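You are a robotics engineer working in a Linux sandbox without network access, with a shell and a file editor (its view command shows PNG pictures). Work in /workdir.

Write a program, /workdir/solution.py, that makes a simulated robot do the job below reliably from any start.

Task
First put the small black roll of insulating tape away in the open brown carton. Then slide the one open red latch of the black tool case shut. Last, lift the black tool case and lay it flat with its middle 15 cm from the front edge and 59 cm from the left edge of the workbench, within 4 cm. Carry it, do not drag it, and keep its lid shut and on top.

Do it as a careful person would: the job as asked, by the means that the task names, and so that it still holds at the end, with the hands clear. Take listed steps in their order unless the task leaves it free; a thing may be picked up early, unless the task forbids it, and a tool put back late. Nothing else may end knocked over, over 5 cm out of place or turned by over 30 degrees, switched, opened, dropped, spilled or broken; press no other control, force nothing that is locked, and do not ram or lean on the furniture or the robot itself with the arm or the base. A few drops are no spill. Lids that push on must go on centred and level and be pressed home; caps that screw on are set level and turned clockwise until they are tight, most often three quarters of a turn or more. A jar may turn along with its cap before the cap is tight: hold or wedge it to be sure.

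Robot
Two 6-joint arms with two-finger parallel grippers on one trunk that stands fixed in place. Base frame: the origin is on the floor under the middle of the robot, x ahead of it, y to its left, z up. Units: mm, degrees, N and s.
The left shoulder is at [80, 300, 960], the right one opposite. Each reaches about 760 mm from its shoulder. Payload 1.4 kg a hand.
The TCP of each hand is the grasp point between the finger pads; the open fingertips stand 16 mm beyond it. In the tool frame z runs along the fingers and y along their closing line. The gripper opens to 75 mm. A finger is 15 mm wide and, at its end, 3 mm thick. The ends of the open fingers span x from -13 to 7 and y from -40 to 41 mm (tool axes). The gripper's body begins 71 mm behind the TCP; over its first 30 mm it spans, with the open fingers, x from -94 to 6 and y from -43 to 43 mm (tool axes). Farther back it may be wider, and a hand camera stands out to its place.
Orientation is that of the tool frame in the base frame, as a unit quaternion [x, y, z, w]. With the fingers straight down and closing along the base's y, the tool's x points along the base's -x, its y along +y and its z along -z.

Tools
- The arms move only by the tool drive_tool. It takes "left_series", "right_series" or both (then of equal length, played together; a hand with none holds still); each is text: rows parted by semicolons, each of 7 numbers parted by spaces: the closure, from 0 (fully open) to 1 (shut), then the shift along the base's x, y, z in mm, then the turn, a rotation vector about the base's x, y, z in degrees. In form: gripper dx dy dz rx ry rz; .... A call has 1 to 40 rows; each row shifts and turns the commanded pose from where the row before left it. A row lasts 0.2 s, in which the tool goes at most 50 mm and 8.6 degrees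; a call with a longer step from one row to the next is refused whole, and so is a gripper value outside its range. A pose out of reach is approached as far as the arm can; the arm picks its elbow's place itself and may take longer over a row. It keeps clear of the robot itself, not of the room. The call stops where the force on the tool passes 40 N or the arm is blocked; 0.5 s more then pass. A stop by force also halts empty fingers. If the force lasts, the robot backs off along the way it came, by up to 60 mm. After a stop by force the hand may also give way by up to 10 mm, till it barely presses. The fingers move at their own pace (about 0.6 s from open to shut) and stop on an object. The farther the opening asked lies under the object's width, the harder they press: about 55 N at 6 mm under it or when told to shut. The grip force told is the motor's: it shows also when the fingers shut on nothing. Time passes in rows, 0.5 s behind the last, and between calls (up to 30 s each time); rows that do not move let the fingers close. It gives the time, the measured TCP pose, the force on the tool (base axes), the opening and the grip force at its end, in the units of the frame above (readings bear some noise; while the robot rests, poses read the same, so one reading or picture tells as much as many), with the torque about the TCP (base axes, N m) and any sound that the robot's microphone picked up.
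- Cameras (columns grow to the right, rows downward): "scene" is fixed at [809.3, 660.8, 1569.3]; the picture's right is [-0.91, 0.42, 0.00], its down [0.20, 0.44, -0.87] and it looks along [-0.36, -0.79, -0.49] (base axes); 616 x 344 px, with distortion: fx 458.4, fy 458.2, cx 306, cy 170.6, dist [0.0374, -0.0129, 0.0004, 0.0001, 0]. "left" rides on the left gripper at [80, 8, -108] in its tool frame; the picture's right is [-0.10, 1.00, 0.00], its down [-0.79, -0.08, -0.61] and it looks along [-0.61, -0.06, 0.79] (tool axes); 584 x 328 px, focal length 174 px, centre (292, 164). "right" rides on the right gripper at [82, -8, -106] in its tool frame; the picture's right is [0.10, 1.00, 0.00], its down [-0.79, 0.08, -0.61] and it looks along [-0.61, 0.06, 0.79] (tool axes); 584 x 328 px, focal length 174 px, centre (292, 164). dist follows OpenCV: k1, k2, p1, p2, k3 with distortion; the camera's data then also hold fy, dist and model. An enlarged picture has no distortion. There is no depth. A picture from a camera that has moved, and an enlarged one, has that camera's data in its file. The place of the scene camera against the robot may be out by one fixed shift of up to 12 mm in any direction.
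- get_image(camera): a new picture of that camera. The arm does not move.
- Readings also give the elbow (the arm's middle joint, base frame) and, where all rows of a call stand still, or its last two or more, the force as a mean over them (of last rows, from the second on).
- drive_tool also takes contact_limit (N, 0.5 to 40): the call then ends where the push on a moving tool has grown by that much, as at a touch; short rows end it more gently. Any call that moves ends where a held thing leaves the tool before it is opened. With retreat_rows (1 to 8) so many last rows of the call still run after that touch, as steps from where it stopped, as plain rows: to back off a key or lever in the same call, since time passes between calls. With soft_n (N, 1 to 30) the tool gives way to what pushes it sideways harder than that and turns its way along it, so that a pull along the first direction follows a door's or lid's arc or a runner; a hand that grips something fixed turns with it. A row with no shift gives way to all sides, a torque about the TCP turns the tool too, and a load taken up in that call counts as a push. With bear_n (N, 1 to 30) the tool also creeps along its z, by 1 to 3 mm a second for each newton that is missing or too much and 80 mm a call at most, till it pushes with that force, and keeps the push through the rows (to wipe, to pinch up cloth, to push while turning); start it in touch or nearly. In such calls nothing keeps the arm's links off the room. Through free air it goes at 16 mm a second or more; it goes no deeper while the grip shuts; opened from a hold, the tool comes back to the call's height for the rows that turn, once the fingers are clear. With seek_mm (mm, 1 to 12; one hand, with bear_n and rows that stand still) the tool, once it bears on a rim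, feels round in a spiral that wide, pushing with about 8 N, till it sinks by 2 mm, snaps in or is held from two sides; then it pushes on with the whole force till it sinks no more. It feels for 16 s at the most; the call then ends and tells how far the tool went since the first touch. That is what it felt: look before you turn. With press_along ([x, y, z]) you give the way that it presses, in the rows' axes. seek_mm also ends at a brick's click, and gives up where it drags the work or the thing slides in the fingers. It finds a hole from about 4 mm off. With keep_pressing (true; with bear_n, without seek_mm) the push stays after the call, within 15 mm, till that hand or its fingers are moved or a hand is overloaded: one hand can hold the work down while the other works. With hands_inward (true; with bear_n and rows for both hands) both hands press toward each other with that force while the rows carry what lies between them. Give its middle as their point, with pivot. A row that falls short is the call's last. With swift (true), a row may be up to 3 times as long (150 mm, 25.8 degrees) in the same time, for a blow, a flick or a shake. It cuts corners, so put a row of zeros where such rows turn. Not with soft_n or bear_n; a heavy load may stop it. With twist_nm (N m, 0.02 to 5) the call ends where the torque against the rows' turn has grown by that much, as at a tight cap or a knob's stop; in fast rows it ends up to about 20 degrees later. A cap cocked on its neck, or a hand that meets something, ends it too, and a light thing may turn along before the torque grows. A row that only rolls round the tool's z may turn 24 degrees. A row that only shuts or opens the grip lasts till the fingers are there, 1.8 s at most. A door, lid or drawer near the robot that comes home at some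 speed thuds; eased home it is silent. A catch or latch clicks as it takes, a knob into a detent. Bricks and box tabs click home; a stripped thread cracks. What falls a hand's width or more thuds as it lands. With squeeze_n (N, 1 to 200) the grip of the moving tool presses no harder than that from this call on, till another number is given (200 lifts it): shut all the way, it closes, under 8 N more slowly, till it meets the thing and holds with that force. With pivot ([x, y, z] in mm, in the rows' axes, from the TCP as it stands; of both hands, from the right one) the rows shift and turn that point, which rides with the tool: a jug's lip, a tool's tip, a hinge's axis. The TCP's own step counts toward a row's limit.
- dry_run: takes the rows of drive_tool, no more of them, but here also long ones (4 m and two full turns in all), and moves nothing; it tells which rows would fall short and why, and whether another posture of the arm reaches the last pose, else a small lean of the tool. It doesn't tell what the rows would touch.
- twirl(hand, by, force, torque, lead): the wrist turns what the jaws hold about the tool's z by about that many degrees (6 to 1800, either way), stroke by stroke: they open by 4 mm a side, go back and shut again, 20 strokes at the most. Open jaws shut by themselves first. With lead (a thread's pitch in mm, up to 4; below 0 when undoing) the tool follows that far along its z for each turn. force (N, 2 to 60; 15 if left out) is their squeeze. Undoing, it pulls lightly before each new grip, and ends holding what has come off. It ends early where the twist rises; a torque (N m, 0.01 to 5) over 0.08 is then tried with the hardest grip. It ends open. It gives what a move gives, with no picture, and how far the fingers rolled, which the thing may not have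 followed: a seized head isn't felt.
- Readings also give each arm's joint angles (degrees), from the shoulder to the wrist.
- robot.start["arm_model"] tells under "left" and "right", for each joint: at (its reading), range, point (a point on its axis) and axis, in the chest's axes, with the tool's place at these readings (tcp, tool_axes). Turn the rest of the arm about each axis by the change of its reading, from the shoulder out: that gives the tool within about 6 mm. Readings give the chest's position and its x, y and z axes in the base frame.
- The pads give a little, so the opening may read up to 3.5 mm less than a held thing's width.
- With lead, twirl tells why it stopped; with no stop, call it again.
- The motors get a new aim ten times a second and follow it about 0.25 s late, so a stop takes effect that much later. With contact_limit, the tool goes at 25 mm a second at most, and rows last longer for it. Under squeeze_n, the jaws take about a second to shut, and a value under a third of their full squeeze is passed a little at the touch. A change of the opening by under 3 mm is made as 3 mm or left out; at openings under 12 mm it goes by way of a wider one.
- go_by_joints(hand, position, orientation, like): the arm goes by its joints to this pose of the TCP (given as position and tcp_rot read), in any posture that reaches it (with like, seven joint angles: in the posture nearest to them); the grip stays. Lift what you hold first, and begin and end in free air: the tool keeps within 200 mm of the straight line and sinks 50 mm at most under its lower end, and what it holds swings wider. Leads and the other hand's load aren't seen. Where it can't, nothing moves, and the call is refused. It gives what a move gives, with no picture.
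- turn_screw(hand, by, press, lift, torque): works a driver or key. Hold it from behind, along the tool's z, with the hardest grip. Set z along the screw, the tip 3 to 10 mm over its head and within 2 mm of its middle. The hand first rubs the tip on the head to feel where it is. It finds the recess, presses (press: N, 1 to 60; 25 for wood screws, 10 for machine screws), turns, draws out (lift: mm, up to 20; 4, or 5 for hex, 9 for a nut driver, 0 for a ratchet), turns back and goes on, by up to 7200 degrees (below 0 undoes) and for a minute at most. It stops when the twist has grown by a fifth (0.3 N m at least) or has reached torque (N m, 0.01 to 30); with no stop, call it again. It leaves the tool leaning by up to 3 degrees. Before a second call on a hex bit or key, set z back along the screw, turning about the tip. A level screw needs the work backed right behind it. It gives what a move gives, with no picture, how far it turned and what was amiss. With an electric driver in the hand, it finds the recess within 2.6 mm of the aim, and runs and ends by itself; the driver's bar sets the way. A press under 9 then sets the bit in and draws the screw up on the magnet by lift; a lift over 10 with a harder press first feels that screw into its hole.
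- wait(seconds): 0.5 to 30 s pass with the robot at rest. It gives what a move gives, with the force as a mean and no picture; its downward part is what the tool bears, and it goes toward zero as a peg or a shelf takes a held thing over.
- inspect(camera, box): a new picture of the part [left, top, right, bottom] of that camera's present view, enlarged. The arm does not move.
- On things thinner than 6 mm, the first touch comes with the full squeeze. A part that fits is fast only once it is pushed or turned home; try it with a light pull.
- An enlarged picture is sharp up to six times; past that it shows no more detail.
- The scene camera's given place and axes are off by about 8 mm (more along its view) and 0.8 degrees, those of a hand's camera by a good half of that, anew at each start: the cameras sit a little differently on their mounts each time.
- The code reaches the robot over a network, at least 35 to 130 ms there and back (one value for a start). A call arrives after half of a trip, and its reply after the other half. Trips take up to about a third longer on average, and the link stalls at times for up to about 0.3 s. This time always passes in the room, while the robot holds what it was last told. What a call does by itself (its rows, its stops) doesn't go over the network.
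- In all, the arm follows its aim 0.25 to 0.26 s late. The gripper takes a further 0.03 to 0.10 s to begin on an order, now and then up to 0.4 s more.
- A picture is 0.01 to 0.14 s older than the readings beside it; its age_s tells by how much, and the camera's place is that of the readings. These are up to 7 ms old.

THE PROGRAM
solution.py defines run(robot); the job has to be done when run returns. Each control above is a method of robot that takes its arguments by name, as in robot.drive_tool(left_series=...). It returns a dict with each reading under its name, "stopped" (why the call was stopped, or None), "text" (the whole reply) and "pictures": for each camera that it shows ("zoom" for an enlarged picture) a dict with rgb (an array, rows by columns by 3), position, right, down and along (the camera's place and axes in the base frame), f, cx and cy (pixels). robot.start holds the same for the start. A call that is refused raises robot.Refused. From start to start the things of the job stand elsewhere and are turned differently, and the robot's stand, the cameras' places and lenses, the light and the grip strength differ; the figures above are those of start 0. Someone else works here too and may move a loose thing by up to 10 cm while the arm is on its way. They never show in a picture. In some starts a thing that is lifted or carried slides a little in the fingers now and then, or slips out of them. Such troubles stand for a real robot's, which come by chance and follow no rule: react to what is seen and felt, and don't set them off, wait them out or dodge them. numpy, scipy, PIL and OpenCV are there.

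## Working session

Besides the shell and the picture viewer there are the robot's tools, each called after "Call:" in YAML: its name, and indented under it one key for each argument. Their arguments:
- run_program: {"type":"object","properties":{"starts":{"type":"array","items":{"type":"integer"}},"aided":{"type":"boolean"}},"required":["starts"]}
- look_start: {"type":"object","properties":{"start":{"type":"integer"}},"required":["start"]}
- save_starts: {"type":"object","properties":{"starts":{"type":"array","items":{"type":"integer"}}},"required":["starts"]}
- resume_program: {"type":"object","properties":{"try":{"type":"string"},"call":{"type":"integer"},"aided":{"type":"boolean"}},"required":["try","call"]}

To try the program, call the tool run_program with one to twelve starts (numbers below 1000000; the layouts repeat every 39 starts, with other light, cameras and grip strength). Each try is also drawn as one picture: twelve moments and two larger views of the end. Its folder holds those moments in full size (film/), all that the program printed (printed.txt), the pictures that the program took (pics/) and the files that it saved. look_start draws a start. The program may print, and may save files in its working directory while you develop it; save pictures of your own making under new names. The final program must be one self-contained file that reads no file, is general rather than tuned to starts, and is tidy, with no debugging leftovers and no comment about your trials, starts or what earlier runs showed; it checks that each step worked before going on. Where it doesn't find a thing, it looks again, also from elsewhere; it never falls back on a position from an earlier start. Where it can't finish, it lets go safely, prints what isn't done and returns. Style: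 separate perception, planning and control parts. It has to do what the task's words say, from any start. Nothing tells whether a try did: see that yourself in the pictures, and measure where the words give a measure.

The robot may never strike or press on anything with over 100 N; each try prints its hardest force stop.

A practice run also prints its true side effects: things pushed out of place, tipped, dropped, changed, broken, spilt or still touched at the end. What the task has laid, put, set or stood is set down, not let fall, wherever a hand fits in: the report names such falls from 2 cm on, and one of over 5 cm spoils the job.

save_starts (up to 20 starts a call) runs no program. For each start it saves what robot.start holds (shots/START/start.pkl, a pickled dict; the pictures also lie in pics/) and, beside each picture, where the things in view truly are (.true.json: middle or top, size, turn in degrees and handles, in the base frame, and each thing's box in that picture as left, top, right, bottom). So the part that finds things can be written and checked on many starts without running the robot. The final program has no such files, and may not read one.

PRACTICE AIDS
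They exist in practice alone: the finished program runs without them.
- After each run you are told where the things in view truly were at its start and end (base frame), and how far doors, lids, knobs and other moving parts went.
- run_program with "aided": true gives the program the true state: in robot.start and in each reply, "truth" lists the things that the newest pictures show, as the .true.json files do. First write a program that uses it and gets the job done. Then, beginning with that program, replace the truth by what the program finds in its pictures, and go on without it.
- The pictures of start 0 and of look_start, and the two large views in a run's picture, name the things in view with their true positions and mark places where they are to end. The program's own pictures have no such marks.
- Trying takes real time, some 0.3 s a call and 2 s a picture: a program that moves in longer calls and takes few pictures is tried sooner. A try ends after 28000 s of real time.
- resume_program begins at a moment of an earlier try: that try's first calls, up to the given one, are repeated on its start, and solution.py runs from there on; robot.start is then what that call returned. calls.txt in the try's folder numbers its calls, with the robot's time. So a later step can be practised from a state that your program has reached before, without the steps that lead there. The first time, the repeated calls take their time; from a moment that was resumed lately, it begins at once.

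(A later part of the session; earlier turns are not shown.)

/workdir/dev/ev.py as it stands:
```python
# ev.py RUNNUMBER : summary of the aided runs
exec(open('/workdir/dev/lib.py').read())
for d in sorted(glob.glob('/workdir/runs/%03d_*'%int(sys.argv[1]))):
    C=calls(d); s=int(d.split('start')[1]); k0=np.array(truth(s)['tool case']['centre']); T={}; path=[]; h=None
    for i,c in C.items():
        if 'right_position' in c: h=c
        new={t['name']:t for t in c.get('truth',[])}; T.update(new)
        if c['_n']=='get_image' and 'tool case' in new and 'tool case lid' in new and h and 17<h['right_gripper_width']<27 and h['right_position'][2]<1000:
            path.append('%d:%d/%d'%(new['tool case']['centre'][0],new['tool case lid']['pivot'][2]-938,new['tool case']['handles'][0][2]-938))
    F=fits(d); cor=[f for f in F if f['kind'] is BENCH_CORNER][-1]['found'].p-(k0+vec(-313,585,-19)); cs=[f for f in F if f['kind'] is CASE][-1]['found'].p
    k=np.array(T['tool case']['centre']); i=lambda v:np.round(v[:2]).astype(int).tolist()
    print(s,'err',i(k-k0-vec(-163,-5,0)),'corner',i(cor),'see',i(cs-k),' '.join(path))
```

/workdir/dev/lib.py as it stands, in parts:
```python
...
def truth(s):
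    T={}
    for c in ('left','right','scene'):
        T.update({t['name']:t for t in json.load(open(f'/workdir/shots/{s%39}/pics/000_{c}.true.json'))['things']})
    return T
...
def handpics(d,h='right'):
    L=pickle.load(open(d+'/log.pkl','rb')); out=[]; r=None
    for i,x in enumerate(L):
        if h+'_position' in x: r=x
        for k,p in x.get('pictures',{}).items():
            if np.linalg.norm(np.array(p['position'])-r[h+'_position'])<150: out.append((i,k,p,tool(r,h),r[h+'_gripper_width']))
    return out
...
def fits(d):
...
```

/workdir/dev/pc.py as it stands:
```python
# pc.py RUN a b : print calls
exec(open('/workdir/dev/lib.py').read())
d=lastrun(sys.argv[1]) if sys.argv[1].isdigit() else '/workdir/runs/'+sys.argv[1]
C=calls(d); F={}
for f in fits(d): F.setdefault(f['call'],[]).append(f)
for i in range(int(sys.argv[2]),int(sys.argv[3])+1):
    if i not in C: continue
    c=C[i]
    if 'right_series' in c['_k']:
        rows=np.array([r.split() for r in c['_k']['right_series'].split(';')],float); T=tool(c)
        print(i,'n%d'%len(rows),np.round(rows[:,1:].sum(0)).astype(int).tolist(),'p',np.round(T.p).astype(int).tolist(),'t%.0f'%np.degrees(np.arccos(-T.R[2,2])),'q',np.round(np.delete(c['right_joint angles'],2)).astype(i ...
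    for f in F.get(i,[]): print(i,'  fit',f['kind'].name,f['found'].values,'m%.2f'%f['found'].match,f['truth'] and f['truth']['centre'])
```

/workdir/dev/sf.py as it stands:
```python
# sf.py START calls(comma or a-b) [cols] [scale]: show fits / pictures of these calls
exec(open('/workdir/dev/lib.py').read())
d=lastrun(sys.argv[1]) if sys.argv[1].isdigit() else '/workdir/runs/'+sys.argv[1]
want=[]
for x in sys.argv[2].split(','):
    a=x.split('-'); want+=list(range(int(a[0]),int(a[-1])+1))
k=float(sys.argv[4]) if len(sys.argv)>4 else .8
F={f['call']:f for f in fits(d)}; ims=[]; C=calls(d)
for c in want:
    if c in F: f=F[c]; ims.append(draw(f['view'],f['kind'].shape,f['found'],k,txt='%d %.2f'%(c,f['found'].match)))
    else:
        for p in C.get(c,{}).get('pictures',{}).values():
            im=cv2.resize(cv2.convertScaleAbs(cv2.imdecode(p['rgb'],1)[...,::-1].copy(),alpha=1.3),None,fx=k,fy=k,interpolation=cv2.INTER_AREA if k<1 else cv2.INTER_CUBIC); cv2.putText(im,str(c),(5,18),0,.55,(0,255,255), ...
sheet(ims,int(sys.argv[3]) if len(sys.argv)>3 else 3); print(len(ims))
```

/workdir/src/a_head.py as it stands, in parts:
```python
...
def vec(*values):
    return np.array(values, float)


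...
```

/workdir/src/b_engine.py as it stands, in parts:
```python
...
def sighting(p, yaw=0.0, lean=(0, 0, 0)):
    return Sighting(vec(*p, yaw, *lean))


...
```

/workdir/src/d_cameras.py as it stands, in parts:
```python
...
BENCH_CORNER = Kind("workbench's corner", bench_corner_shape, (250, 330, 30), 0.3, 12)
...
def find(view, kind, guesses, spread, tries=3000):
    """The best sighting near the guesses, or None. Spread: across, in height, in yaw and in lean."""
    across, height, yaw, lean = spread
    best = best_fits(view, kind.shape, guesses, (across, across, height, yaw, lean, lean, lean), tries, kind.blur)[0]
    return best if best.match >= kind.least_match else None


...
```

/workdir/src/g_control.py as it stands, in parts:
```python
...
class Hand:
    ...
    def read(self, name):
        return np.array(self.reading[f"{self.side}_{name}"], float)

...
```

Call:
run_program:
  starts: [2,3,4,5,6,8,9,10]
  aided: true

```text
start 2: the program ran to its end; ended at 252 s after 134 calls; force stops 0; side effects: none; picture: runs/043_start2/film.png
truly, at the start (base frame, mm): insulating tape roll middle [620.0, -420.0, 984.0], turned -90.0 degrees; small carton middle [470.0, -119.0, 934.0], turned -12.0 degrees; left case latch middle [511.0, -258.0, 938.0], slid to 26.0 (shut 0.0, open 26.0); tool case middle [613.0, -385.0, 919.0], turned -90.0 degrees; workbench top top [630.0, -660.0, 900.0], turned -90.0 degrees; right case latch middle [498.0, -489.0, 938.0], slid to 0.0 (shut 0.0, open 26.0); cable scrap middle [572.0, 471.0, 904.0], turned -50.0 degrees; tool case lid middle [615.0, -385.0, 962.0], turned to -0.0 degrees (shut 0.0, open 175.0); flux pen middle [591.0, -601.0, 910.0], turned 138.0 degrees; back carton flap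 middle [483.0, -56.0, 1001.0], turned to -0.0 degrees (shut -100.0, open 104.0); cable scrap middle [633.0, 490.0, 904.0], turned -90.0 degrees; flux pen cap middle [586.0, -633.0, 910.0], turned 99.0 degrees; side carton flap middle [516.0, -128.0, 986.0], turned to 0.0 degrees (shut -130.0, open 80.0)
truly, at the end (base frame, mm): insulating tape roll middle [464.0, -139.0, 932.0], turned -97.0 degrees; small carton middle [470.0, -119.0, 934.0], turned -12.0 degrees; left case latch middle [325.0, -298.0, 938.0], slid to 0.0 (shut 0.0, open 26.0); tool case middle [447.0, -394.0, 919.0], turned -86.0 degrees; workbench top top [630.0, -660.0, 900.0], turned -90.0 degrees; tool case lid middle [448.0, -394.0, 962.0], turned to -0.0 degrees (shut 0.0, open 175.0); right case latch middle [339.0, -506.0, 938.0], slid to 0.0 (shut 0.0, open 26.0); cable scrap middle [572.0, 471.0, 904.0], turned -50.0 degrees; side carton flap middle [516.0, -128.0, 986.0], turned to 0.0 degrees (shut -130.0, open 80.0); back carton flap middle [483.0, -56.0, 1001.0], turned to -0.0 degrees (shut -100.0, open 104.0); flux pen middle [591.0, -601.0, 910.0], turned 138.0 degrees; flux pen cap middle [586.0, -633.0, 910.0], turned 99.0 degrees
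truly, parts that move: left case latch slides from 0 (shut) to 26 (open) mm: 26 at the start, -0 to 26 on the way, 0 at the end; right case latch slides from 0 (shut) to 26 (open) mm: 0 at the start, 0 to 0 on the way, 0 at the end; tool case lid turns from 0 (shut) to 175 (open) degrees: -0 at the start, -0 to -0 on the way, -0 at the end; back carton flap turns from -100 (shut) to 104 (open) degrees: -0 at the start, -0 to -0 on the way, -0 at the end; side carton flap turns from -130 (shut) to 80 (open) degrees: 0 at the start, 0 to 0 on the way, 0 at the end; lamp upper arm turns from -30 (shut) to 50 (open) degrees: -0 at the start, -0 to -0 on the way, -0 at the end; drill trigger slides from 0 (shut) to 8 (open) mm: -0 at the start, -0 to -0 on the way, -0 at the end; lamp lower arm turns from -3 (shut) to 45 (open) degrees: -0 at the start, -0 to -0 on the way, -0 at the end
 #94 heard click
Done.

start 3: the program ran to its end; ended at 229 s after 123 calls; force stops 0; side effects: none; picture: runs/043_start3/film.png
truly, at the start (base frame, mm): insulating tape roll middle [670.0, -420.0, 984.0], turned -90.0 degrees; small carton middle [509.0, 30.0, 934.0], turned -35.0 degrees; left case latch middle [561.0, -258.0, 938.0], slid to 26.0 (shut 0.0, open 26.0); tool case middle [663.0, -385.0, 919.0], turned -90.0 degrees; workbench top top [680.0, -660.0, 900.0], turned -90.0 degrees; cable scrap middle [622.0, 471.0, 904.0], turned -50.0 degrees; brass spacer middle [477.0, 28.0, 914.0], turned -35.0 degrees; back carton flap middle [546.0, 83.0, 1001.0], turned to -0.0 degrees (shut -100.0, open 104.0); brass spacer middle [507.0, 31.0, 914.0], turned -15.0 degrees; right case latch middle [548.0, -489.0, 938.0], slid to 0.0 (shut 0.0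, open 26.0); brass spacer middle [515.0, 2.0, 914.0], turned 5.0 degrees; cable scrap middle [683.0, 490.0, 904.0], turned -90.0 degrees; side carton flap middle [547.0, 3.0, 986.0], turned to 0.0 degrees (shut -130.0, open 80.0); tool case lid middle [665.0, -385.0, 962.0], turned to -0.0 degrees (shut 0.0, open 175.0); wired control panel middle [696.0, -83.0, 922.0], turned -90.0 degrees; flux pen middle [641.0, -601.0, 910.0], turned 138.0 degrees
truly, at the end (base frame, mm): insulating tape roll middle [497.0, 17.0, 932.0], turned -27.0 degrees; small carton middle [509.0, 30.0, 934.0], turned -35.0 degrees; left case latch middle [374.0, -291.0, 938.0], slid to 0.0 (shut 0.0, open 26.0); tool case middle [489.0, -396.0, 919.0], turned -90.0 degrees; workbench top top [680.0, -660.0, 900.0], turned -90.0 degrees; tool case lid middle [491.0, -396.0, 962.0], turned to -0.0 degrees (shut 0.0, open 175.0); right case latch middle [374.0, -500.0, 938.0], slid to 0.0 (shut 0.0, open 26.0); cable scrap middle [622.0, 471.0, 904.0], turned -50.0 degrees; back carton flap middle [546.0, 83.0, 1001.0], turned to -0.0 degrees (shut -100.0, open 104.0); side carton flap middle [547.0, 3.0, 986.0], turned to 0.0 degrees (shut -130.0, open 80.0); flux pen middle [641.0, -601.0, 910.0], turned 138.0 degrees
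truly, parts that move: left case latch slides from 0 (shut) to 26 (open) mm: 26 at the start, -0 to 26 on the way, 0 at the end; back carton flap turns from -100 (shut) to 104 (open) degrees: -0 at the start, -0 to -0 on the way, -0 at the end; right case latch slides from 0 (shut) to 26 (open) mm: 0 at the start, 0 to 0 on the way, 0 at the end; side carton flap turns from -130 (shut) to 80 (open) degrees: 0 at the start, 0 to 0 on the way, 0 at the end; tool case lid turns from 0 (shut) to 175 (open) degrees: -0 at the start, -0 to -0 on the way, -0 at the end; lamp lower arm turns from -3 (shut) to 45 (open) degrees: -0 at the start, -0 to -0 on the way, -0 at the end; lamp swivel turns from -100 (shut) to 5 (open) degrees: -0 at the start, -0 to -0 on the way, -0 at the end; left battery release tab slides from 0 (shut) to 3 (open) mm: -0 at the start, -0 to -0 on the way, -0 at the end
 #82 heard click
Done.

start 4: the program ran to its end; ended at 289 s after 156 calls; force stops 0; side effects: none; picture: runs/043_start4/film.png
truly, at the start (base frame, mm): insulating tape roll middle [620.0, -470.0, 984.0], turned -90.0 degrees; small carton middle [412.0, -157.0, 934.0], turned -38.0 degrees; left case latch middle [511.0, -308.0, 938.0], slid to 26.0 (shut 0.0, open 26.0); tool case middle [613.0, -435.0, 919.0], turned -90.0 degrees; workbench top top [630.0, -710.0, 900.0], turned -90.0 degrees; right case latch middle [498.0, -539.0, 938.0], slid to 0.0 (shut 0.0, open 26.0); side carton flap middle [449.0, -186.0, 986.0], turned to 0.0 degrees (shut -130.0, open 80.0); tool case lid middle [615.0, -435.0, 962.0], turned to -0.0 degrees (shut 0.0, open 175.0); flux pen middle [591.0, -651.0, 910.0], turned 138.0 degrees; back carton flap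 middle [452.0, -106.0, 1001.0], turned to -0.0 degrees (shut -100.0, open 104.0); flux pen cap middle [586.0, -683.0, 910.0], turned 99.0 degrees
truly, at the end (base frame, mm): insulating tape roll middle [398.0, -170.0, 932.0], turned -111.0 degrees; small carton middle [412.0, -157.0, 934.0], turned -38.0 degrees; left case latch middle [332.0, -354.0, 938.0], slid to 0.0 (shut 0.0, open 26.0); tool case middle [446.0, -459.0, 919.0], turned -90.0 degrees; workbench top top [630.0, -710.0, 900.0], turned -90.0 degrees; tool case lid middle [448.0, -459.0, 962.0], turned to -0.0 degrees (shut 0.0, open 175.0); cable scrap middle [572.0, 421.0, 904.0], turned -50.0 degrees; side carton flap middle [449.0, -186.0, 986.0], turned to 0.0 degrees (shut -130.0, open 80.0); flux pen middle [591.0, -651.0, 910.0], turned 138.0 degrees; flux pen cap middle [586.0, -683.0, 910.0], turned 99.0 degrees; magnifier lamp head middle [656.0, -682.0, 1403.0], turned to -0.0 degrees (shut -40.0, open 40.0); cordless drill middle [750.0, -647.0, 1040.0], turned -123.0 degrees; back carton flap middle [452.0, -106.0, 1001.0], turned to -0.0 degrees (shut -100.0, open 104.0); lamp upper arm middle [780.0, -441.0, 1316.0], turned to -0.0 degrees (shut -30.0, open 50.0); drill trigger middle [758.0, -660.0, 1055.0], slid to -0.0 (shut 0.0, open 8.0)
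truly, parts that move: left case latch slides from 0 (shut) to 26 (open) mm: 26 at the start, -0 to 26 on the way, 0 at the end; right case latch slides from 0 (shut) to 26 (open) mm: 0 at the start, 0 to 0 on the way, 0 at the end; side carton flap turns from -130 (shut) to 80 (open) degrees: 0 at the start, 0 to 0 on the way, 0 at the end; tool case lid turns from 0 (shut) to 175 (open) degrees: -0 at the start, -0 to 0.2 on the way, -0 at the end; back carton flap turns from -100 (shut) to 104 (open) degrees: -0 at the start, -0 to -0 on the way, -0 at the end; lamp upper arm turns from -30 (shut) to 50 (open) degrees: -0 at the start, -0 to -0 on the way, -0 at the end; drill trigger slides from 0 (shut) to 8 (open) mm: -0 at the start, -0 to -0 on the way, -0 at the end; left battery release tab slides from 0 (shut) to 3 (open) mm: -0 at the start, -0 to -0 on the way, -0 at the end
Setback: the tape is not where it was.
 #88 heard click
Setback: the case sags in the fingers.
Done.

start 5: the program ran to its end; ended at 345 s after 198 calls; force stops 0; side effects: none; picture: runs/043_start5/film.png
truly, at the start (base frame, mm): insulating tape roll middle [620.0, -420.0, 984.0], turned -90.0 degrees; small carton middle [441.0, -30.0, 934.0], turned -24.0 degrees; left case latch middle [511.0, -258.0, 938.0], slid to 26.0 (shut 0.0, open 26.0); tool case middle [613.0, -385.0, 919.0], turned -90.0 degrees; workbench top top [630.0, -660.0, 900.0], turned -90.0 degrees; right case latch middle [498.0, -489.0, 938.0], slid to 0.0 (shut 0.0, open 26.0); back carton flap middle [467.0, 29.0, 1001.0], turned to -0.0 degrees (shut -100.0, open 104.0); cable scrap middle [572.0, 471.0, 904.0], turned -50.0 degrees; brass spacer middle [439.0,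 -29.0, 914.0], turned -4.0 degrees; side carton flap middle [484.0, -49.0, 986.0], turned to 0.0 degrees (shut -130.0, open 80.0); tool case lid middle [615.0, -385.0, 962.0], turned to -0.0 degrees (shut 0.0, open 175.0); cable scrap middle [633.0, 490.0, 904.0], turned -90.0 degrees; flux pen middle [591.0, -601.0, 910.0], turned 138.0 degrees; flux pen cap middle [586.0, -633.0, 910.0], turned 99.0 degrees
truly, at the end (base frame, mm): insulating tape roll middle [431.0, -46.0, 932.0], turned -106.0 degrees; small carton middle [441.0, -30.0, 934.0], turned -24.0 degrees; left case latch middle [363.0, -325.0, 935.0], slid to 0.0 (shut 0.0, open 26.0); tool case middle [474.0, -434.0, 923.0], turned -92.0 degrees; workbench top top [630.0, -660.0, 900.0], turned -90.0 degrees; tool case lid middle [473.0, -434.0, 966.0], turned to -0.0 degrees (shut 0.0, open 175.0); right case latch middle [354.0, -534.0, 935.0], slid to 0.0 (shut 0.0, open 26.0); cable scrap middle [572.0, 471.0, 904.0], turned -50.0 degrees; back carton flap middle [467.0, 29.0, 1001.0], turned to -0.0 degrees (shut -100.0, open 104.0); flux pen middle [600.0, -604.0, 910.0], turned -15.0 degrees; cable scrap middle [633.0, 490.0, 904.0], turned -90.0 degrees; flux pen cap middle [598.0, -636.0, 910.0], turned -14.0 degrees; magnifier lamp head middle [656.0, -632.0, 1403.0], turned to -0.0 degrees (shut -40.0, open 40.0); cordless drill middle [750.0, -597.0, 1040.0], turned -123.0 degrees; lamp upper arm middle [780.0, -391.0, 1316.0], turned to -0.0 degrees (shut -30.0, open 50.0); brass spacer middle [439.0, -29.0, 914.0], turned -4.0 degrees
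truly, parts that move: left case latch slides from 0 (shut) to 26 (open) mm: 26 at the start, -0 to 26 on the way, 0 at the end; right case latch slides from 0 (shut) to 26 (open) mm: 0 at the start, 0 to 0 on the way, 0 at the end; back carton flap turns from -100 (shut) to 104 (open) degrees: -0 at the start, -0 to -0 on the way, -0 at the end; side carton flap turns from -130 (shut) to 80 (open) degrees: 0 at the start, 0 to 0 on the way, 0 at the end; tool case lid turns from 0 (shut) to 175 (open) degrees: -0 at the start, -0 to 0.2 on the way, -0 at the end; lamp upper arm turns from -30 (shut) to 50 (open) degrees: -0 at the start, -0 to -0 on the way, -0 at the end; lamp lower arm turns from -3 (shut) to 45 (open) degrees: -0 at the start, -0 to -0 on the way, -0 at the end; lamp swivel turns from -100 (shut) to 5 (open) degrees: -0 at the start, -0 to -0 on the way, -0 at the end
Setback: the workbench's corner was not found.
Setback: the tape is not where it was.
 #129 heard click
Setback: the case sags in the fingers.
Done.

start 6: the program ran to its end; ended at 511 s after 232 calls; force stops 0; side effects: carton back flap was changed; picture: runs/043_start6/film.png
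truly, at the start (base frame, mm): insulating tape roll middle [720.0, -370.0, 984.0], turned -90.0 degrees; small carton middle [466.0, 30.0, 934.0], turned -138.0 degrees; left case latch middle [611.0, -208.0, 938.0], slid to 26.0 (shut 0.0, open 26.0); tool case middle [713.0, -335.0, 919.0], turned -90.0 degrees; workbench top top [730.0, -610.0, 900.0], turned -90.0 degrees; brass spacer middle [471.0, 62.0, 914.0], turned -138.0 degrees; brass spacer middle [437.0, 31.0, 914.0], turned -98.0 degrees; brass spacer middle [467.0, 31.0, 914.0], turned -118.0 degrees; side carton flap middle [431.0, -1.0, 986.0], turned to 0.0 degrees (shut -130.0, open 80.0); right case latch middle [598.0, -439.0, 938.0], slid to 0.0 (shut 0.0, open 26.0); cable scrap middle [672.0, 521.0, 904.0], turned -50.0 degrees; back carton flap middle [509.0, -18.0, 1001.0], turned to -0.0 degrees (shut -100.0, open 104.0); cable scrap middle [733.0, 540.0, 904.0], turned -90.0 degrees; tool case lid middle [715.0, -335.0, 962.0], turned to -0.0 degrees (shut 0.0, open 175.0)
truly, at the end (base frame, mm): insulating tape roll middle [446.0, 82.0, 932.0], turned -43.0 degrees; small carton middle [452.0, 72.0, 934.0], turned -152.0 degrees; left case latch middle [446.0, -249.0, 938.0], slid to 0.0 (shut 0.0, open 26.0); tool case middle [559.0, -355.0, 919.0], turned -91.0 degrees; workbench top top [730.0, -610.0, 900.0], turned -90.0 degrees; brass spacer middle [465.0, 102.0, 914.0], turned -152.0 degrees; brass spacer middle [424.0, 81.0, 914.0], turned -112.0 degrees; right case latch middle [442.0, -457.0, 938.0], slid to 0.0 (shut 0.0, open 26.0); brass spacer middle [454.0, 74.0, 914.0], turned -132.0 degrees; tool case lid middle [560.0, -355.0, 962.0], turned to -0.0 degrees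 (shut 0.0, open 175.0); side carton flap middle [411.0, 50.0, 986.0], turned to 0.0 degrees (shut -130.0, open 80.0); back carton flap middle [489.0, 2.0, 992.0], turned to -28.1 degrees (shut -100.0, open 104.0); flux pen middle [691.0, -551.0, 910.0], turned 138.0 degrees; flux pen cap middle [686.0, -583.0, 910.0], turned 99.0 degrees
truly, parts that move: left case latch slides from 0 (shut) to 26 (open) mm: 26 at the start, -0 to 26 on the way, 0 at the end; side carton flap turns from -130 (shut) to 80 (open) degrees: 0 at the start, 0 to 0 on the way, 0 at the end; right case latch slides from 0 (shut) to 26 (open) mm: 0 at the start, 0 to 0 on the way, 0 at the end; back carton flap turns from -100 (shut) to 104 (open) degrees: -0 at the start, -28.1 to 27 on the way, -28.1 at the end; tool case lid turns from 0 (shut) to 175 (open) degrees: -0 at the start, -0 to -0 on the way, -0 at the end; lamp upper arm turns from -30 (shut) to 50 (open) degrees: -0 at the start, -0 to -0 on the way, -0 at the end; lamp lower arm turns from -3 (shut) to 45 (open) degrees: -0 at the start, -0 to -0 on the way, -0 at the end; lamp swivel turns from -100 (shut) to 5 (open) degrees: -0 at the start, -0 to -0 on the way, -0 at the end
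Setback: the tape is not where it was.
 #38 out of reach [-1.9, -0.7, 0.0]
Setback: the carton is not where it was.
Setback: there is no room for the hand in the carton.
Setback: there is no room for the hand in the carton.
 #186 heard click
Done.

start 8: the program ran to its end; ended at 301 s after 161 calls; force stops 1, the hardest at 40 N; side effects: none; picture: runs/043_start8/film.png
truly, at the start (base frame, mm): insulating tape roll middle [670.0, -370.0, 984.0], turned -90.0 degrees; small carton middle [520.0, 48.0, 934.0], turned 101.0 degrees; left case latch middle [561.0, -208.0, 938.0], slid to 26.0 (shut 0.0, open 26.0); tool case middle [663.0, -335.0, 919.0], turned -90.0 degrees; workbench top top [680.0, -610.0, 900.0], turned -90.0 degrees; side carton flap middle [511.0, 94.0, 986.0], turned to 0.0 degrees (shut -130.0, open 80.0); brass spacer middle [520.0, 46.0, 914.0], turned 121.0 degrees; right case latch middle [548.0, -439.0, 938.0], slid to 0.0 (shut 0.0, open 26.0); back carton flap middle [457.0, 36.0, 1001.0], turned to -0.0 degrees (shut -100.0, open 104.0); brass spacer middle [544.0, 27.0, 914.0], turned 101.0 degrees; cable scrap middle [622.0, 521.0, 904.0], turned -50.0 degrees; tool case lid middle [665.0, -335.0, 962.0], turned to -0.0 degrees (shut 0.0, open 175.0); cable scrap middle [683.0, 540.0, 904.0], turned -90.0 degrees; flux pen middle [641.0, -551.0, 910.0], turned 138.0 degrees; flux pen cap middle [636.0, -583.0, 910.0], turned 99.0 degrees; wired control panel middle [696.0, -33.0, 922.0], turned -90.0 degrees
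truly, at the end (base frame, mm): insulating tape roll middle [532.0, 47.0, 932.0], turned -66.0 degrees; small carton middle [520.0, 48.0, 934.0], turned 101.0 degrees; left case latch middle [392.0, -249.0, 938.0], slid to 0.0 (shut 0.0, open 26.0); tool case middle [508.0, -352.0, 919.0], turned -89.0 degrees; workbench top top [680.0, -610.0, 900.0], turned -90.0 degrees; tool case lid middle [510.0, -352.0, 962.0], turned to -0.0 degrees (shut 0.0, open 175.0); side carton flap middle [511.0, 94.0, 986.0], turned to 0.0 degrees (shut -130.0, open 80.0); brass spacer middle [520.0, 46.0, 914.0], turned 121.0 degrees; back carton flap middle [454.0, 35.0, 1000.0], turned to -4.8 degrees (shut -100.0, open 104.0); cable scrap middle [622.0, 521.0, 904.0], turned -50.0 degrees; cable scrap middle [683.0, 540.0, 904.0], turned -90.0 degrees; flux pen middle [641.0, -551.0, 910.0], turned 138.0 degrees; flux pen cap middle [636.0, -583.0, 910.0], turned 99.0 degrees; magnifier lamp head middle [706.0, -582.0, 1403.0], turned to -0.0 degrees (shut -40.0, open 40.0); cordless drill middle [800.0, -547.0, 1040.0], turned -123.0 degrees; lamp upper arm middle [830.0, -341.0, 1316.0], turned to -0.0 degrees (shut -30.0, open 50.0)
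truly, parts that move: left case latch slides from 0 (shut) to 26 (open) mm: 26 at the start, -0 to 26 on the way, 0 at the end; side carton flap turns from -130 (shut) to 80 (open) degrees: 0 at the start, 0 to 0 on the way, 0 at the end; right case latch slides from 0 (shut) to 26 (open) mm: 0 at the start, 0 to 0 on the way, 0 at the end; back carton flap turns from -100 (shut) to 104 (open) degrees: -0 at the start, -4.8 to -0 on the way, -4.8 at the end; tool case lid turns from 0 (shut) to 175 (open) degrees: -0 at the start, -0 to -0 on the way, -0 at the end; lamp upper arm turns from -30 (shut) to 50 (open) degrees: -0 at the start, -0 to -0 on the way, -0 at the end; lamp lower arm turns from -3 (shut) to 45 (open) degrees: -0 at the start, -0 to -0 on the way, -0 at the end; lamp swivel turns from -100 (shut) to 5 (open) degrees: -0 at the start, -0 to -0 on the way, -0 at the end
 #92 heard click
 #128 stopped in row 2 (right hand): the force on the tool passed its limit  [1.1, 0.2, 3.1]
Setback: the arm was stopped in row 2 (right hand): the force on the tool passed its limit at 40 N (the readings are from after the stop); the commanded pose is now the measured one.
Done.

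start 9: the program ran to its end; ended at 225 s after 123 calls; force stops 0; side effects: none; picture: runs/043_start9/film.png
truly, at the start (base frame, mm): insulating tape roll middle [620.0, -420.0, 984.0], turned -90.0 degrees; small carton middle [430.0, -42.0, 934.0], turned 30.0 degrees; left case latch middle [511.0, -258.0, 938.0], slid to 26.0 (shut 0.0, open 26.0); tool case middle [613.0, -385.0, 919.0], turned -90.0 degrees; workbench top top [630.0, -660.0, 900.0], turned -90.0 degrees; right case latch middle [498.0, -489.0, 938.0], slid to 0.0 (shut 0.0, open 26.0); back carton flap middle [398.0, 14.0, 1001.0], turned to -0.0 degrees (shut -100.0, open 104.0); cable scrap middle [572.0, 471.0, 904.0], turned -50.0 degrees; side carton flap middle [471.0, -19.0, 986.0], turned to 0.0 degrees (shut -130.0, open 80.0); brass spacer middle [428.0, -43.0, 914.0], turned 50.0 degrees; tool case lid middle [615.0, -385.0, 962.0], turned to -0.0 degrees (shut 0.0, open 175.0); flux pen middle [591.0, -601.0, 910.0], turned 138.0 degrees; brass spacer middle [458.0, -49.0, 914.0], turned 70.0 degrees; cable scrap middle [633.0, 490.0, 904.0], turned -90.0 degrees; flux pen cap middle [586.0, -633.0, 910.0], turned 99.0 degrees
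truly, at the end (base frame, mm): insulating tape roll middle [437.0, -61.0, 932.0], turned -47.0 degrees; small carton middle [430.0, -42.0, 934.0], turned 30.0 degrees; left case latch middle [336.0, -296.0, 938.0], slid to 0.0 (shut 0.0, open 26.0); tool case middle [452.0, -400.0, 919.0], turned -90.0 degrees; workbench top top [630.0, -660.0, 900.0], turned -90.0 degrees; tool case lid middle [454.0, -400.0, 962.0], turned to -0.0 degrees (shut 0.0, open 175.0); right case latch middle [338.0, -505.0, 938.0], slid to -0.0 (shut 0.0, open 26.0); back carton flap middle [398.0, 14.0, 1001.0], turned to -0.0 degrees (shut -100.0, open 104.0); cable scrap middle [572.0, 471.0, 904.0], turned -50.0 degrees; side carton flap middle [471.0, -19.0, 986.0], turned to 0.0 degrees (shut -130.0, open 80.0); cable scrap middle [633.0, 490.0, 904.0], turned -90.0 degrees; flux pen middle [591.0, -601.0, 910.0], turned 138.0 degrees; flux pen cap middle [586.0, -633.0, 910.0], turned 99.0 degrees
truly, parts that move: left case latch slides from 0 (shut) to 26 (open) mm: 26 at the start, -0 to 26 on the way, 0 at the end; right case latch slides from 0 (shut) to 26 (open) mm: 0 at the start, 0 to 0 on the way, -0 at the end; back carton flap turns from -100 (shut) to 104 (open) degrees: -0 at the start, -0 to -0 on the way, -0 at the end; side carton flap turns from -130 (shut) to 80 (open) degrees: 0 at the start, 0 to 0 on the way, 0 at the end; tool case lid turns from 0 (shut) to 175 (open) degrees: -0 at the start, -0 to -0 on the way, -0 at the end; lamp upper arm turns from -30 (shut) to 50 (open) degrees: -0 at the start, -0 to -0 on the way, -0 at the end; lamp lower arm turns from -3 (shut) to 45 (open) degrees: -0 at the start, -0 to -0 on the way, -0 at the end; lamp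 swivel turns from -100 (shut) to 5 (open) degrees: -0 at the start, -0 to -0 on the way, -0 at the end
 #79 heard click
Done.

start 10: the program ran to its end; ended at 290 s after 162 calls; force stops 0; side effects: none; picture: runs/043_start10/film.png
truly, at the start (base frame, mm): insulating tape roll middle [670.0, -420.0, 984.0], turned -90.0 degrees; small carton middle [512.0, -15.0, 934.0], turned 77.0 degrees; left case latch middle [561.0, -258.0, 938.0], slid to 26.0 (shut 0.0, open 26.0); tool case middle [663.0, -385.0, 919.0], turned -90.0 degrees; workbench top top [680.0, -660.0, 900.0], turned -90.0 degrees; cable scrap middle [622.0, 471.0, 904.0], turned -50.0 degrees; right case latch middle [548.0, -489.0, 938.0], slid to 0.0 (shut 0.0, open 26.0); side carton flap middle [522.0, 31.0, 986.0], turned to 0.0 degrees (shut -130.0, open 80.0); back carton flap middle [449.0, -1.0, 1001.0], turned to -0.0 degrees (shut -100.0, open 104.0); brass spacer middle [536.0, 1.0, 914.0], turned 117.0 degrees; cable scrap middle [683.0, 490.0, 904.0], turned -90.0 degrees; tool case lid middle [665.0, -385.0, 962.0], turned to -0.0 degrees (shut 0.0, open 175.0); flux pen middle [641.0, -601.0, 910.0], turned 138.0 degrees; wired control panel middle [696.0, -83.0, 922.0], turned -90.0 degrees
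truly, at the end (base frame, mm): insulating tape roll middle [530.0, -21.0, 932.0], turned -3.0 degrees; small carton middle [512.0, -15.0, 934.0], turned 77.0 degrees; left case latch middle [388.0, -306.0, 938.0], slid to 0.0 (shut 0.0, open 26.0); tool case middle [505.0, -409.0, 919.0], turned -89.0 degrees; workbench top top [680.0, -660.0, 900.0], turned -90.0 degrees; tool case lid middle [506.0, -409.0, 962.0], turned to -0.0 degrees (shut 0.0, open 175.0); right case latch middle [392.0, -515.0, 938.0], slid to 0.0 (shut 0.0, open 26.0); side carton flap middle [522.0, 31.0, 986.0], turned to 0.0 degrees (shut -130.0, open 80.0); back carton flap middle [449.0, -1.0, 1001.0], turned to -0.0 degrees (shut -100.0, open 104.0); cable scrap middle [683.0, 490.0, 904.0], turned -90.0 degrees; magnifier lamp key middle [627.0, -637.0, 1421.0], slid to -0.0 (shut 0.0, open 2.0); flux pen middle [641.0, -601.0, 910.0], turned 138.0 degrees; flux pen cap middle [636.0, -633.0, 910.0], turned 99.0 degrees; magnifier lamp head middle [706.0, -632.0, 1403.0], turned to -0.0 degrees (shut -40.0, open 40.0); cordless drill middle [800.0, -597.0, 1040.0], turned -123.0 degrees; lamp upper arm middle [830.0, -391.0, 1316.0], turned to -0.0 degrees (shut -30.0, open 50.0)
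truly, parts that move: left case latch slides from 0 (shut) to 26 (open) mm: 26 at the start, -0 to 26 on the way, 0 at the end; right case latch slides from 0 (shut) to 26 (open) mm: 0 at the start, 0 to 0 on the way, 0 at the end; side carton flap turns from -130 (shut) to 80 (open) degrees: 0 at the start, 0 to 0 on the way, 0 at the end; back carton flap turns from -100 (shut) to 104 (open) degrees: -0 at the start, -0 to -0 on the way, -0 at the end; tool case lid turns from 0 (shut) to 175 (open) degrees: -0 at the start, -0 to -0 on the way, -0 at the end; lamp upper arm turns from -30 (shut) to 50 (open) degrees: -0 at the start, -0 to -0 on the way, -0 at the end; lamp lower arm turns from -3 (shut) to 45 (open) degrees: -0 at the start, -0 to -0 on the way, -0 at the end; lamp swivel turns from -100 (shut) to 5 (open) degrees: -0 at the start, -0 to -0 on the way, -0 at the end
 #88 heard click
Setback: the case sags in the fingers.
Done.
```

```bash
cd /workdir; python3 dev/ev.py 43; python3 dev/pc.py 5 1 22 | grep fit | cut -c1-150; python3 dev/sf.py 5 1-14 4 .55
```

```text
10 err [5, -19] corner [7, -4] see [11, 4] 661:6/-2 674:0/1 669:6/-2 672:27/16 629:40/32 590:41/34 548:44/35 509:44/35
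2 err [-3, -4] corner [0, -1] see [7, -7] 613:8/-2 613:26/19 579:30/24 531:40/31 492:43/31 453:46/33
3 err [-11, -6] corner [-7, 4] see [7, -3] 661:6/-2 657:26/21 627:22/21 592:36/32 557:38/32 526:41/32 494:46/34
4 err [-4, -19] corner [-8, 2] see [7, 4] 611:3/-1 612:24/21 580:27/24 546:8/33 549:3/-1 550:20/19 523:35/29 481:39/34 447:40/33
5 err [24, -44] corner [19, -3] see [-4, 15] 612:7/-1 610:4/24 617:5/-1 615:18/17 585:24/22 546:38/32 505:38/34 469:38/34
6 err [9, -15] corner [9, 2] see [8, 1] 712:4/-1 710:26/9 681:35/34 635:38/36 599:27/29 556:33/34
8 err [8, -12] corner [1, 1] see [10, 1] 662:3/-1 662:22/20 622:21/23 587:0/1 580:2/-1 581:17/15 539:34/30 504:41/35
9 err [2, -10] corner [0, 0] see [6, -6] 611:5/-2 611:23/16 569:35/28 530:40/32 490:42/32 452:45/32
4   fit workbench's corner [316.8 199.7 899.4  -0.1  -0.7  -1.6  -2.4] m0.27 [300.0, 200.0, 900]
7   fit workbench's corner [307.1 194.5 897.4  -0.1  -0.3  -2.2  -2.7] m0.29 [300.0, 200.0, 900]
10   fit workbench's corner [293.6 202.6 899.6  -0.   -1.   -4.6  -0.7] m0.18 [300.0, 200.0, 900]
14   fit workbench's corner [316.2 197.6 899.6  -0.1  -0.5  -1.6  -2.6] m0.26 [300.0, 200.0, 900]
17   fit workbench's corner [319.3 197.4 899.4  -0.1  -1.1  -0.8  -2.9] m0.30 [300.0, 200.0, 900]
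19   fit carton [440.4 -36.2 900.6 335.8   0.    0.   -0. ] m0.44 [441.0, -30.0, 934.0]
20   fit tool case [ 625.5 -384.7  928.7   -0.5   -0.2    0.7    0. ] m0.47 [613.0, -385.0, 919.0]
8
```

View /workdir/pics/a.png

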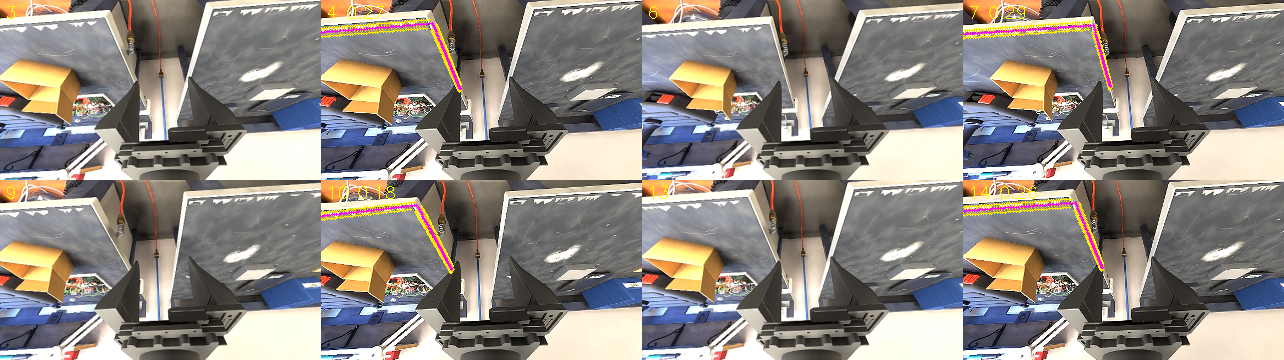

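```bash
cd /workdir; python3 dev/pc.py 5 138 200 | cut -c1-130; python3 dev/sf.py 5 4,17,7,198 2 1.1
```

```text
138 n4 [0, 0, 0, 0, 0, 0] p [543, -405, 1161] t38 q [-20, 31, 32, 79, 83, 86] F [2, 0, 0] w 44.2  
139 n25 [-61, 55, -160, 4, 20, 4] p [484, -352, 1000] t18 q [-15, 18, 82, 63, 85, 86] F [-1, -1, -1] w 44.2  
140   fit tool case [ 621.7 -373.9  925.5    2.     0.5    2.6    0.3] m0.37 [615.0, -386.0, 919.0]
141 n3 [2, 10, -24, 0, 4, 1] p [484, -342, 983] t15 q [-13, 21, 81, 64, 86, 87] F [-2, 0, 1] w 44.2  
142 n1 [2, -1, -6, 0, 1, 0] p [485, -342, 975] t13 q [-13, 22, 81, 64, 86, 87] F [-6, 2, -3] w 44.2  
143   fit tool case [ 621.2 -373.4  927.6    1.8    0.5    2.6    0.1] m0.35 [615.0, -386.0, 919.0]
144 n7 [10, 1, -61, 0, 10, -1] p [496, -341, 916] t4 q [-12, 35, 74, 68, 88, 88] F [-9, 2, 0] w 44.2  
145 n1 [0, 0, -3, 0, 0, 0] p [496, -341, 916] t4 q [-12, 35, 74, 68, 88, 88] F [-2, -1, 2] w 44.2  
146 n1 [0, 0, -3, 0, 0, 0] p [496, -341, 916] t4 q [-12, 35, 74, 68, 88, 88] F [1, -1, 3] w 44.2  
147 n1 [0, 0, -3, 0, 0, 0] p [496, -341, 916] t4 q [-12, 35, 74, 68, 89, 89] F [-1, -1, 4] w 44.2  
148 n3 [-1, 28, 0, 0, 0, 0] p [495, -338, 917] t5 q [-10, 33, 76, 67, 93, 92] F [4, -7, 7] w 44.2  
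149 n4 [0, 0, 0, 0, 0, 0] p [495, -331, 915] t4 q [-9, 33, 76, 67, 92, 93] F [2, -4, 6] w 24.6  
150 n4 [0, 0, 0, 0, 0, 0] p [492, -328, 915] t4 q [-9, 34, 76, 67, 91, 91] F [-1, -5, 6] w 20.4  
152 n6 [37, -25, 81, 0, -14, 1] p [493, -333, 942] t4 q [-11, 34, 70, 73, 88, 89] F [-1, 0, -9] w 21.2  
153 n1 [3, -5, -4, 0, 0, 0] p [493, -334, 946] t4 q [-11, 34, 69, 74, 88, 89] F [-14, 5, -12] w 21.4  
154 n1 [2, -4, -7, 0, 0, -1] p [494, -336, 945] t4 q [-11, 34, 69, 74, 88, 88] F [-3, 2, -5] w 21.4  
156 n3 [2, -2, -28, 0, 0, -1] p [501, -338, 925] t6 q [-11, 34, 73, 67, 88, 88] F [-2, 1, -2] w 20.8  
157 n2 [-6, 0, -9, 0, 2, -1] p [501, -338, 923] t5 q [-11, 34, 74, 67, 89, 88] F [-2, 2, -4] w 20.8  
158 n2 [-6, 0, -6, 1, 2, -1] p [501, -339, 921] t5 q [-11, 34, 74, 67, 89, 88] F [-9, 4, -4] w 20.6  
159 n2 [-6, 0, -5, 1, 2, -1] p [501, -338, 921] t5 q [-11, 34, 74, 67, 89, 88] F [-7, 4, -2] w 20.6  
160 n5 [-20, 13, -10, 0, 7, 5] p [499, -337, 918] t2 q [-11, 37, 70, 71, 90, 88] F [2, -2, 2] w 20.4  
161 n4 [0, 0, 0, 0, 0, 0] p [499, -337, 918] t2 q [-11, 37, 69, 72, 90, 88] F [-6, 1, -1] w 44.4  
162 n8 [-14, -7, 95, 0, -15, 0] p [487, -343, 1008] t17 q [-13, 20, 77, 66, 87, 87] F [2, 0, -1] w 44.4  
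163 n18 [-39, -15, 117, -43, -13, 81] p [450, -360, 1126] t33 q [-9, 15, 57, 75, 89, 0] F [1, 0, -1] w 44.4  
164   fit tool case [ 629.4 -375.6  924.9    2.5   -0.3    3.2    0.4] m0.28 [620.0, -386.0, 919.0]
164   fit tool case [ 630.5 -371.9  924.8    3.6   -0.4    3.3   -0.7] m0.28 [620.0, -386.0, 919.0]
165 n4 [0, 0, 0, 0, 0, 0] p [450, -360, 1126] t33 q [-9, 15, 57, 75, 89, 0] F [0, -1, -2] w 44.4  
166 n18 [39, 15, -120, 44, 12, -80] p [486, -344, 1013] t18 q [-13, 19, 78, 65, 86, 85] F [2, -1, 3] w 44.4  
167   fit tool case [ 626.6 -375.5  926.7    2.3    0.7    3.     0.2] m0.42 [620.0, -386.0, 919.0]
168 n4 [5, -1, -35, 2, 5, -1] p [491, -343, 976] t13 q [-13, 24, 78, 65, 85, 87] F [-8, 2, -3] w 44.4  
169   fit tool case [ 625.9 -374.1  928.1    2.2    0.7    3.     0.2] m0.37 [620.0, -386.0, 919.0]
170 n7 [9, 0, -62, -1, 10, 0] p [500, -345, 917] t3 q [-12, 37, 71, 70, 88, 88] F [0, 0, 2] w 44.4  
171 n1 [0, 2, -3, 0, 0, 0] p [500, -345, 916] t3 q [-12, 37, 71, 70, 88, 88] F [-1, -1, 3] w 44.4  
172 n1 [0, 2, -2, 0, 0, 0] p [500, -344, 916] t3 q [-12, 37, 71, 70, 89, 88] F [5, -4, 5] w 44.4  
173 n1 [0, 2, -2, 0, 0, 0] p [499, -344, 916] t3 q [-12, 36, 71, 70, 89, 88] F [-4, -2, 5] w 44.4  
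174 n3 [-1, 28, 0, 0, 0, 0] p [500, -339, 916] t5 q [-10, 35, 73, 68, 93, 90] F [3, -7, 8] w 44.4  
175 n4 [0, 0, 0, 0, 0, 0] p [500, -333, 915] t4 q [-9, 35, 74, 68, 92, 91] F [-1, -4, 5] w 23.6  
176 n4 [0, 0, 0, 0, 0, 0] p [497, -331, 915] t3 q [-9, 35, 74, 68, 91, 90] F [3, -5, 6] w 20.4  
178 n6 [35, -28, 81, -1, -13, 0] p [491, -334, 941] t2 q [-11, 36, 67, 76, 88, 88] F [-8, 2, -12] w 20.4  
179 n1 [9, -5, -3, 0, -1, 0] p [496, -337, 938] t3 q [-11, 36, 67, 75, 88, 88] F [5, 0, -6] w 20.4  
181 n3 [-33, -10, 10, -1, -1, -1] p [466, -346, 943] t3 q [-13, 29, 77, 72, 88, 86] F [4, 0, -7] w 20.4  
183 n3 [-40, -9, 6, 0, 0, -1] p [429, -355, 952] t3 q [-16, 20, 88, 69, 88, 85] F [8, -3, -9] w 20.4  
185 n3 [-39, -8, -4, 0, 0, 0] p [388, -362, 954] t3 q [-19, 12, 98, 68, 88, 82] F [10, -2, -6] w 20.4  
187 n3 [-35, -9, -5, 0, 0, 0] p [353, -371, 953] t3 q [-23, 5, 106, 66, 88, 79] F [5, -1, -8] w 20.4  
189 n4 [-1, 0, -36, 0, 0, 0] p [354, -372, 924] t5 q [-23, 5, 112, 58, 88, 79] F [6, -2, -5] w 20.4  
190 n1 [-1, 1, -7, 1, 2, 0] p [354, -372, 922] t5 q [-23, 5, 112, 58, 88, 79] F [-8, 4, -8] w 20.4  
191 n1 [-2, 1, -6, 0, 2, 0] p [357, -373, 919] t5 q [-23, 6, 112, 57, 88, 79] F [-10, 3, -7] w 20.4  
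192 n1 [-5, 2, -3, 1, 2, 0] p [358, -373, 919] t4 q [-23, 6, 112, 57, 88, 79] F [-3, 0, -5] w 20.4  
193 n6 [-31, 5, -22, 0, 11, 0] p [355, -374, 917] t2 q [-22, 8, 110, 60, 90, 79] F [-4, 0, 1] w 20.2  
194 n4 [0, 0, 0, 0, 0, 0] p [352, -372, 917] t1 q [-22, 8, 110, 60, 90, 79] F [-4, 1, 1] w 44.0  
195 n8 [-14, -7, 95, 0, -15, 0] p [344, -379, 1005] t16 q [-28, -6, 108, 65, 83, 75] F [1, 1, -3] w 44.2  
196 n1 [-6, 0, 7, 0, 0, 0] p [338, -379, 1011] t16 q [-28, -8, 108, 66, 83, 74] F [1, 1, -2] w 44.2  
197 n21 [68, -63, 156, -5, -17, -12] p [405, -442, 1172] t35 q [-33, 4, 65, 78, 81, 82] F [0, 0, -1] w 44.2  
198   fit tool case [ 469.7 -419.4  924.    -0.1   -0.2    0.3   -0.2] m0.49 [474.0, -434.0, 923.0]
4
```

View /workdir/pics/a.png

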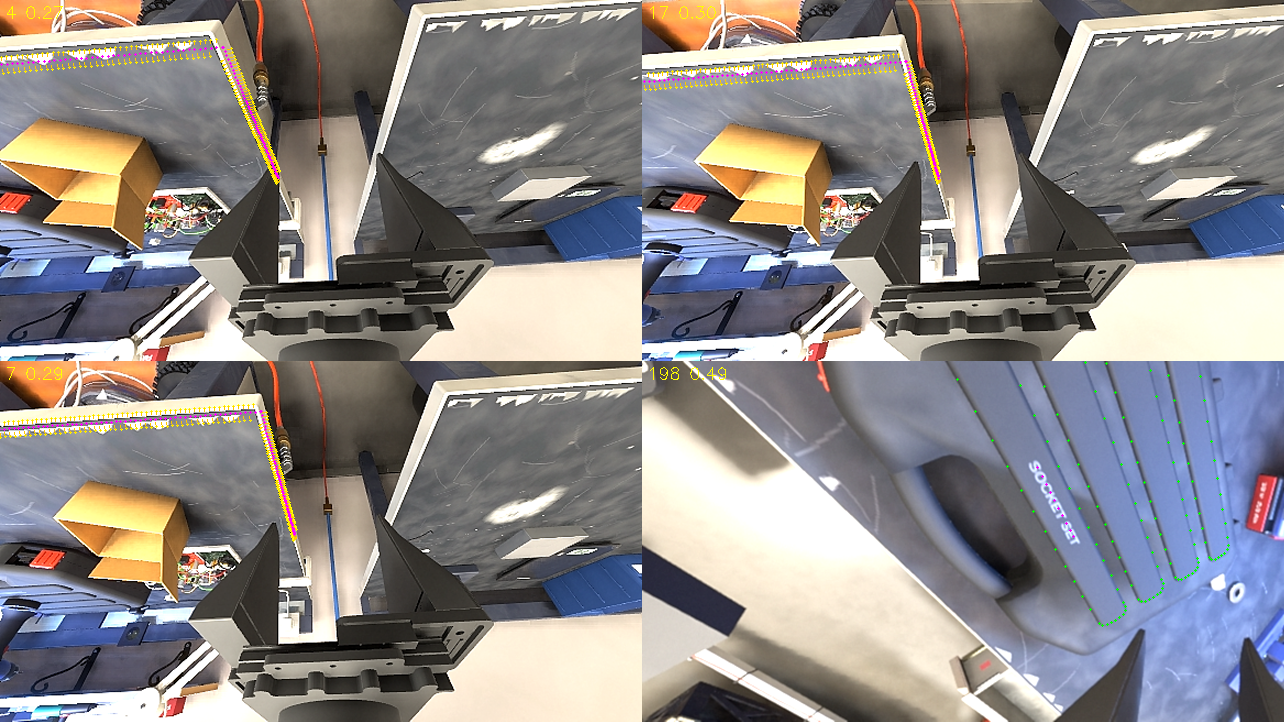

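```bash
cd /workdir; cat > dev/t43.py <<'E'
exec(open('/workdir/dev/lib.py').read())
import os
V=[]
for d in sorted(glob.glob('/workdir/runs/0[34]*')):
    if os.path.exists(d+'/log.pkl'):
        V+=[(d[14:],f) for f in fits(d) if f['kind'] is BENCH_CORNER and f['truth']]
out=[]
for n,f in V:
    t=vec(*truth(int(n.split('start')[1]))['tool case']['centre'])+vec(-313,585,-19)
    g=find(f['view'],replace(BENCH_CORNER,least_match=-1,blur=5),[sighting(t)],(10,4,.3,1.5),2000)
    i=lambda v:np.round(v[:2]).astype(int).tolist()
    print(n,i(t),'was',i(f['found'].p-t),'%.2f'%f['found'].match,'near',i(g.p-t),'%.2f'%g.match) if g.match>f['found'].match+.02 or g.match<.45 else out.append(round(g.match,2))
print(out)
E
python3 dev/t43.py
```

```text
030_start20 [350, 200] was [-9, 2] 0.44 near [-8, 2] 0.45
030_start37 [350, 200] was [0, -11] 0.24 near [-8, 1] 0.43
030_start37 [350, 200] was [-8, 2] 0.43 near [-7, 2] 0.43
030_start37 [350, 200] was [1, -11] 0.24 near [-7, 1] 0.43
030_start41 [300, 200] was [0, -1] 0.41 near [0, -1] 0.42
032_start12 [350, 150] was [-11, 7] 0.36 near [-8, 5] 0.37
032_start21 [400, 200] was [10, -5] 0.36 near [7, -3] 0.36
032_start37 [350, 200] was [-8, 1] 0.43 near [-7, 0] 0.43
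032_start7 [300, 150] was [-6, 1] 0.36 near [-6, 0] 0.36
036_start12 [350, 150] was [-12, 13] 0.33 near [-8, 5] 0.37
036_start21 [400, 200] was [8, -3] 0.36 near [6, -2] 0.36
036_start7 [300, 150] was [-6, 1] 0.35 near [-6, 0] 0.35
037_start21 [400, 200] was [9, -4] 0.36 near [8, -4] 0.37
037_start34 [350, 200] was [-4, 5] 0.40 near [-4, 4] 0.40
038_start36 [350, 200] was [-2, -5] 0.23 near [-10, 2] 0.46
039_start36 [350, 200] was [-3, -7] 0.23 near [-10, 1] 0.45
043_start10 [350, 200] was [7, -4] 0.43 near [6, -3] 0.43
043_start2 [300, 200] was [0, -1] 0.42 near [0, -1] 0.42
043_start3 [350, 200] was [3, -8] 0.23 near [-5, 2] 0.41
043_start4 [300, 150] was [-8, 2] 0.38 near [-7, 1] 0.39
043_start5 [300, 200] was [17, 0] 0.27 near [-4, -5] 0.44
043_start5 [300, 200] was [7, -6] 0.29 near [-5, -5] 0.49
043_start5 [300, 200] was [-6, 3] 0.18 near [-3, -6] 0.40
043_start5 [300, 200] was [16, -2] 0.26 near [-4, -6] 0.44
043_start5 [300, 200] was [19, -3] 0.30 near [-5, -5] 0.49
043_start9 [300, 200] was [0, 0] 0.39 near [0, 0] 0.39
[0.52, 0.5, 0.55, 0.51, 0.52, 0.51, 0.49, 0.53, 0.53, 0.49, 0.55, 0.49, 0.53, 0.5, 0.5, 0.5, 0.52, 0.49, 0.54]
```

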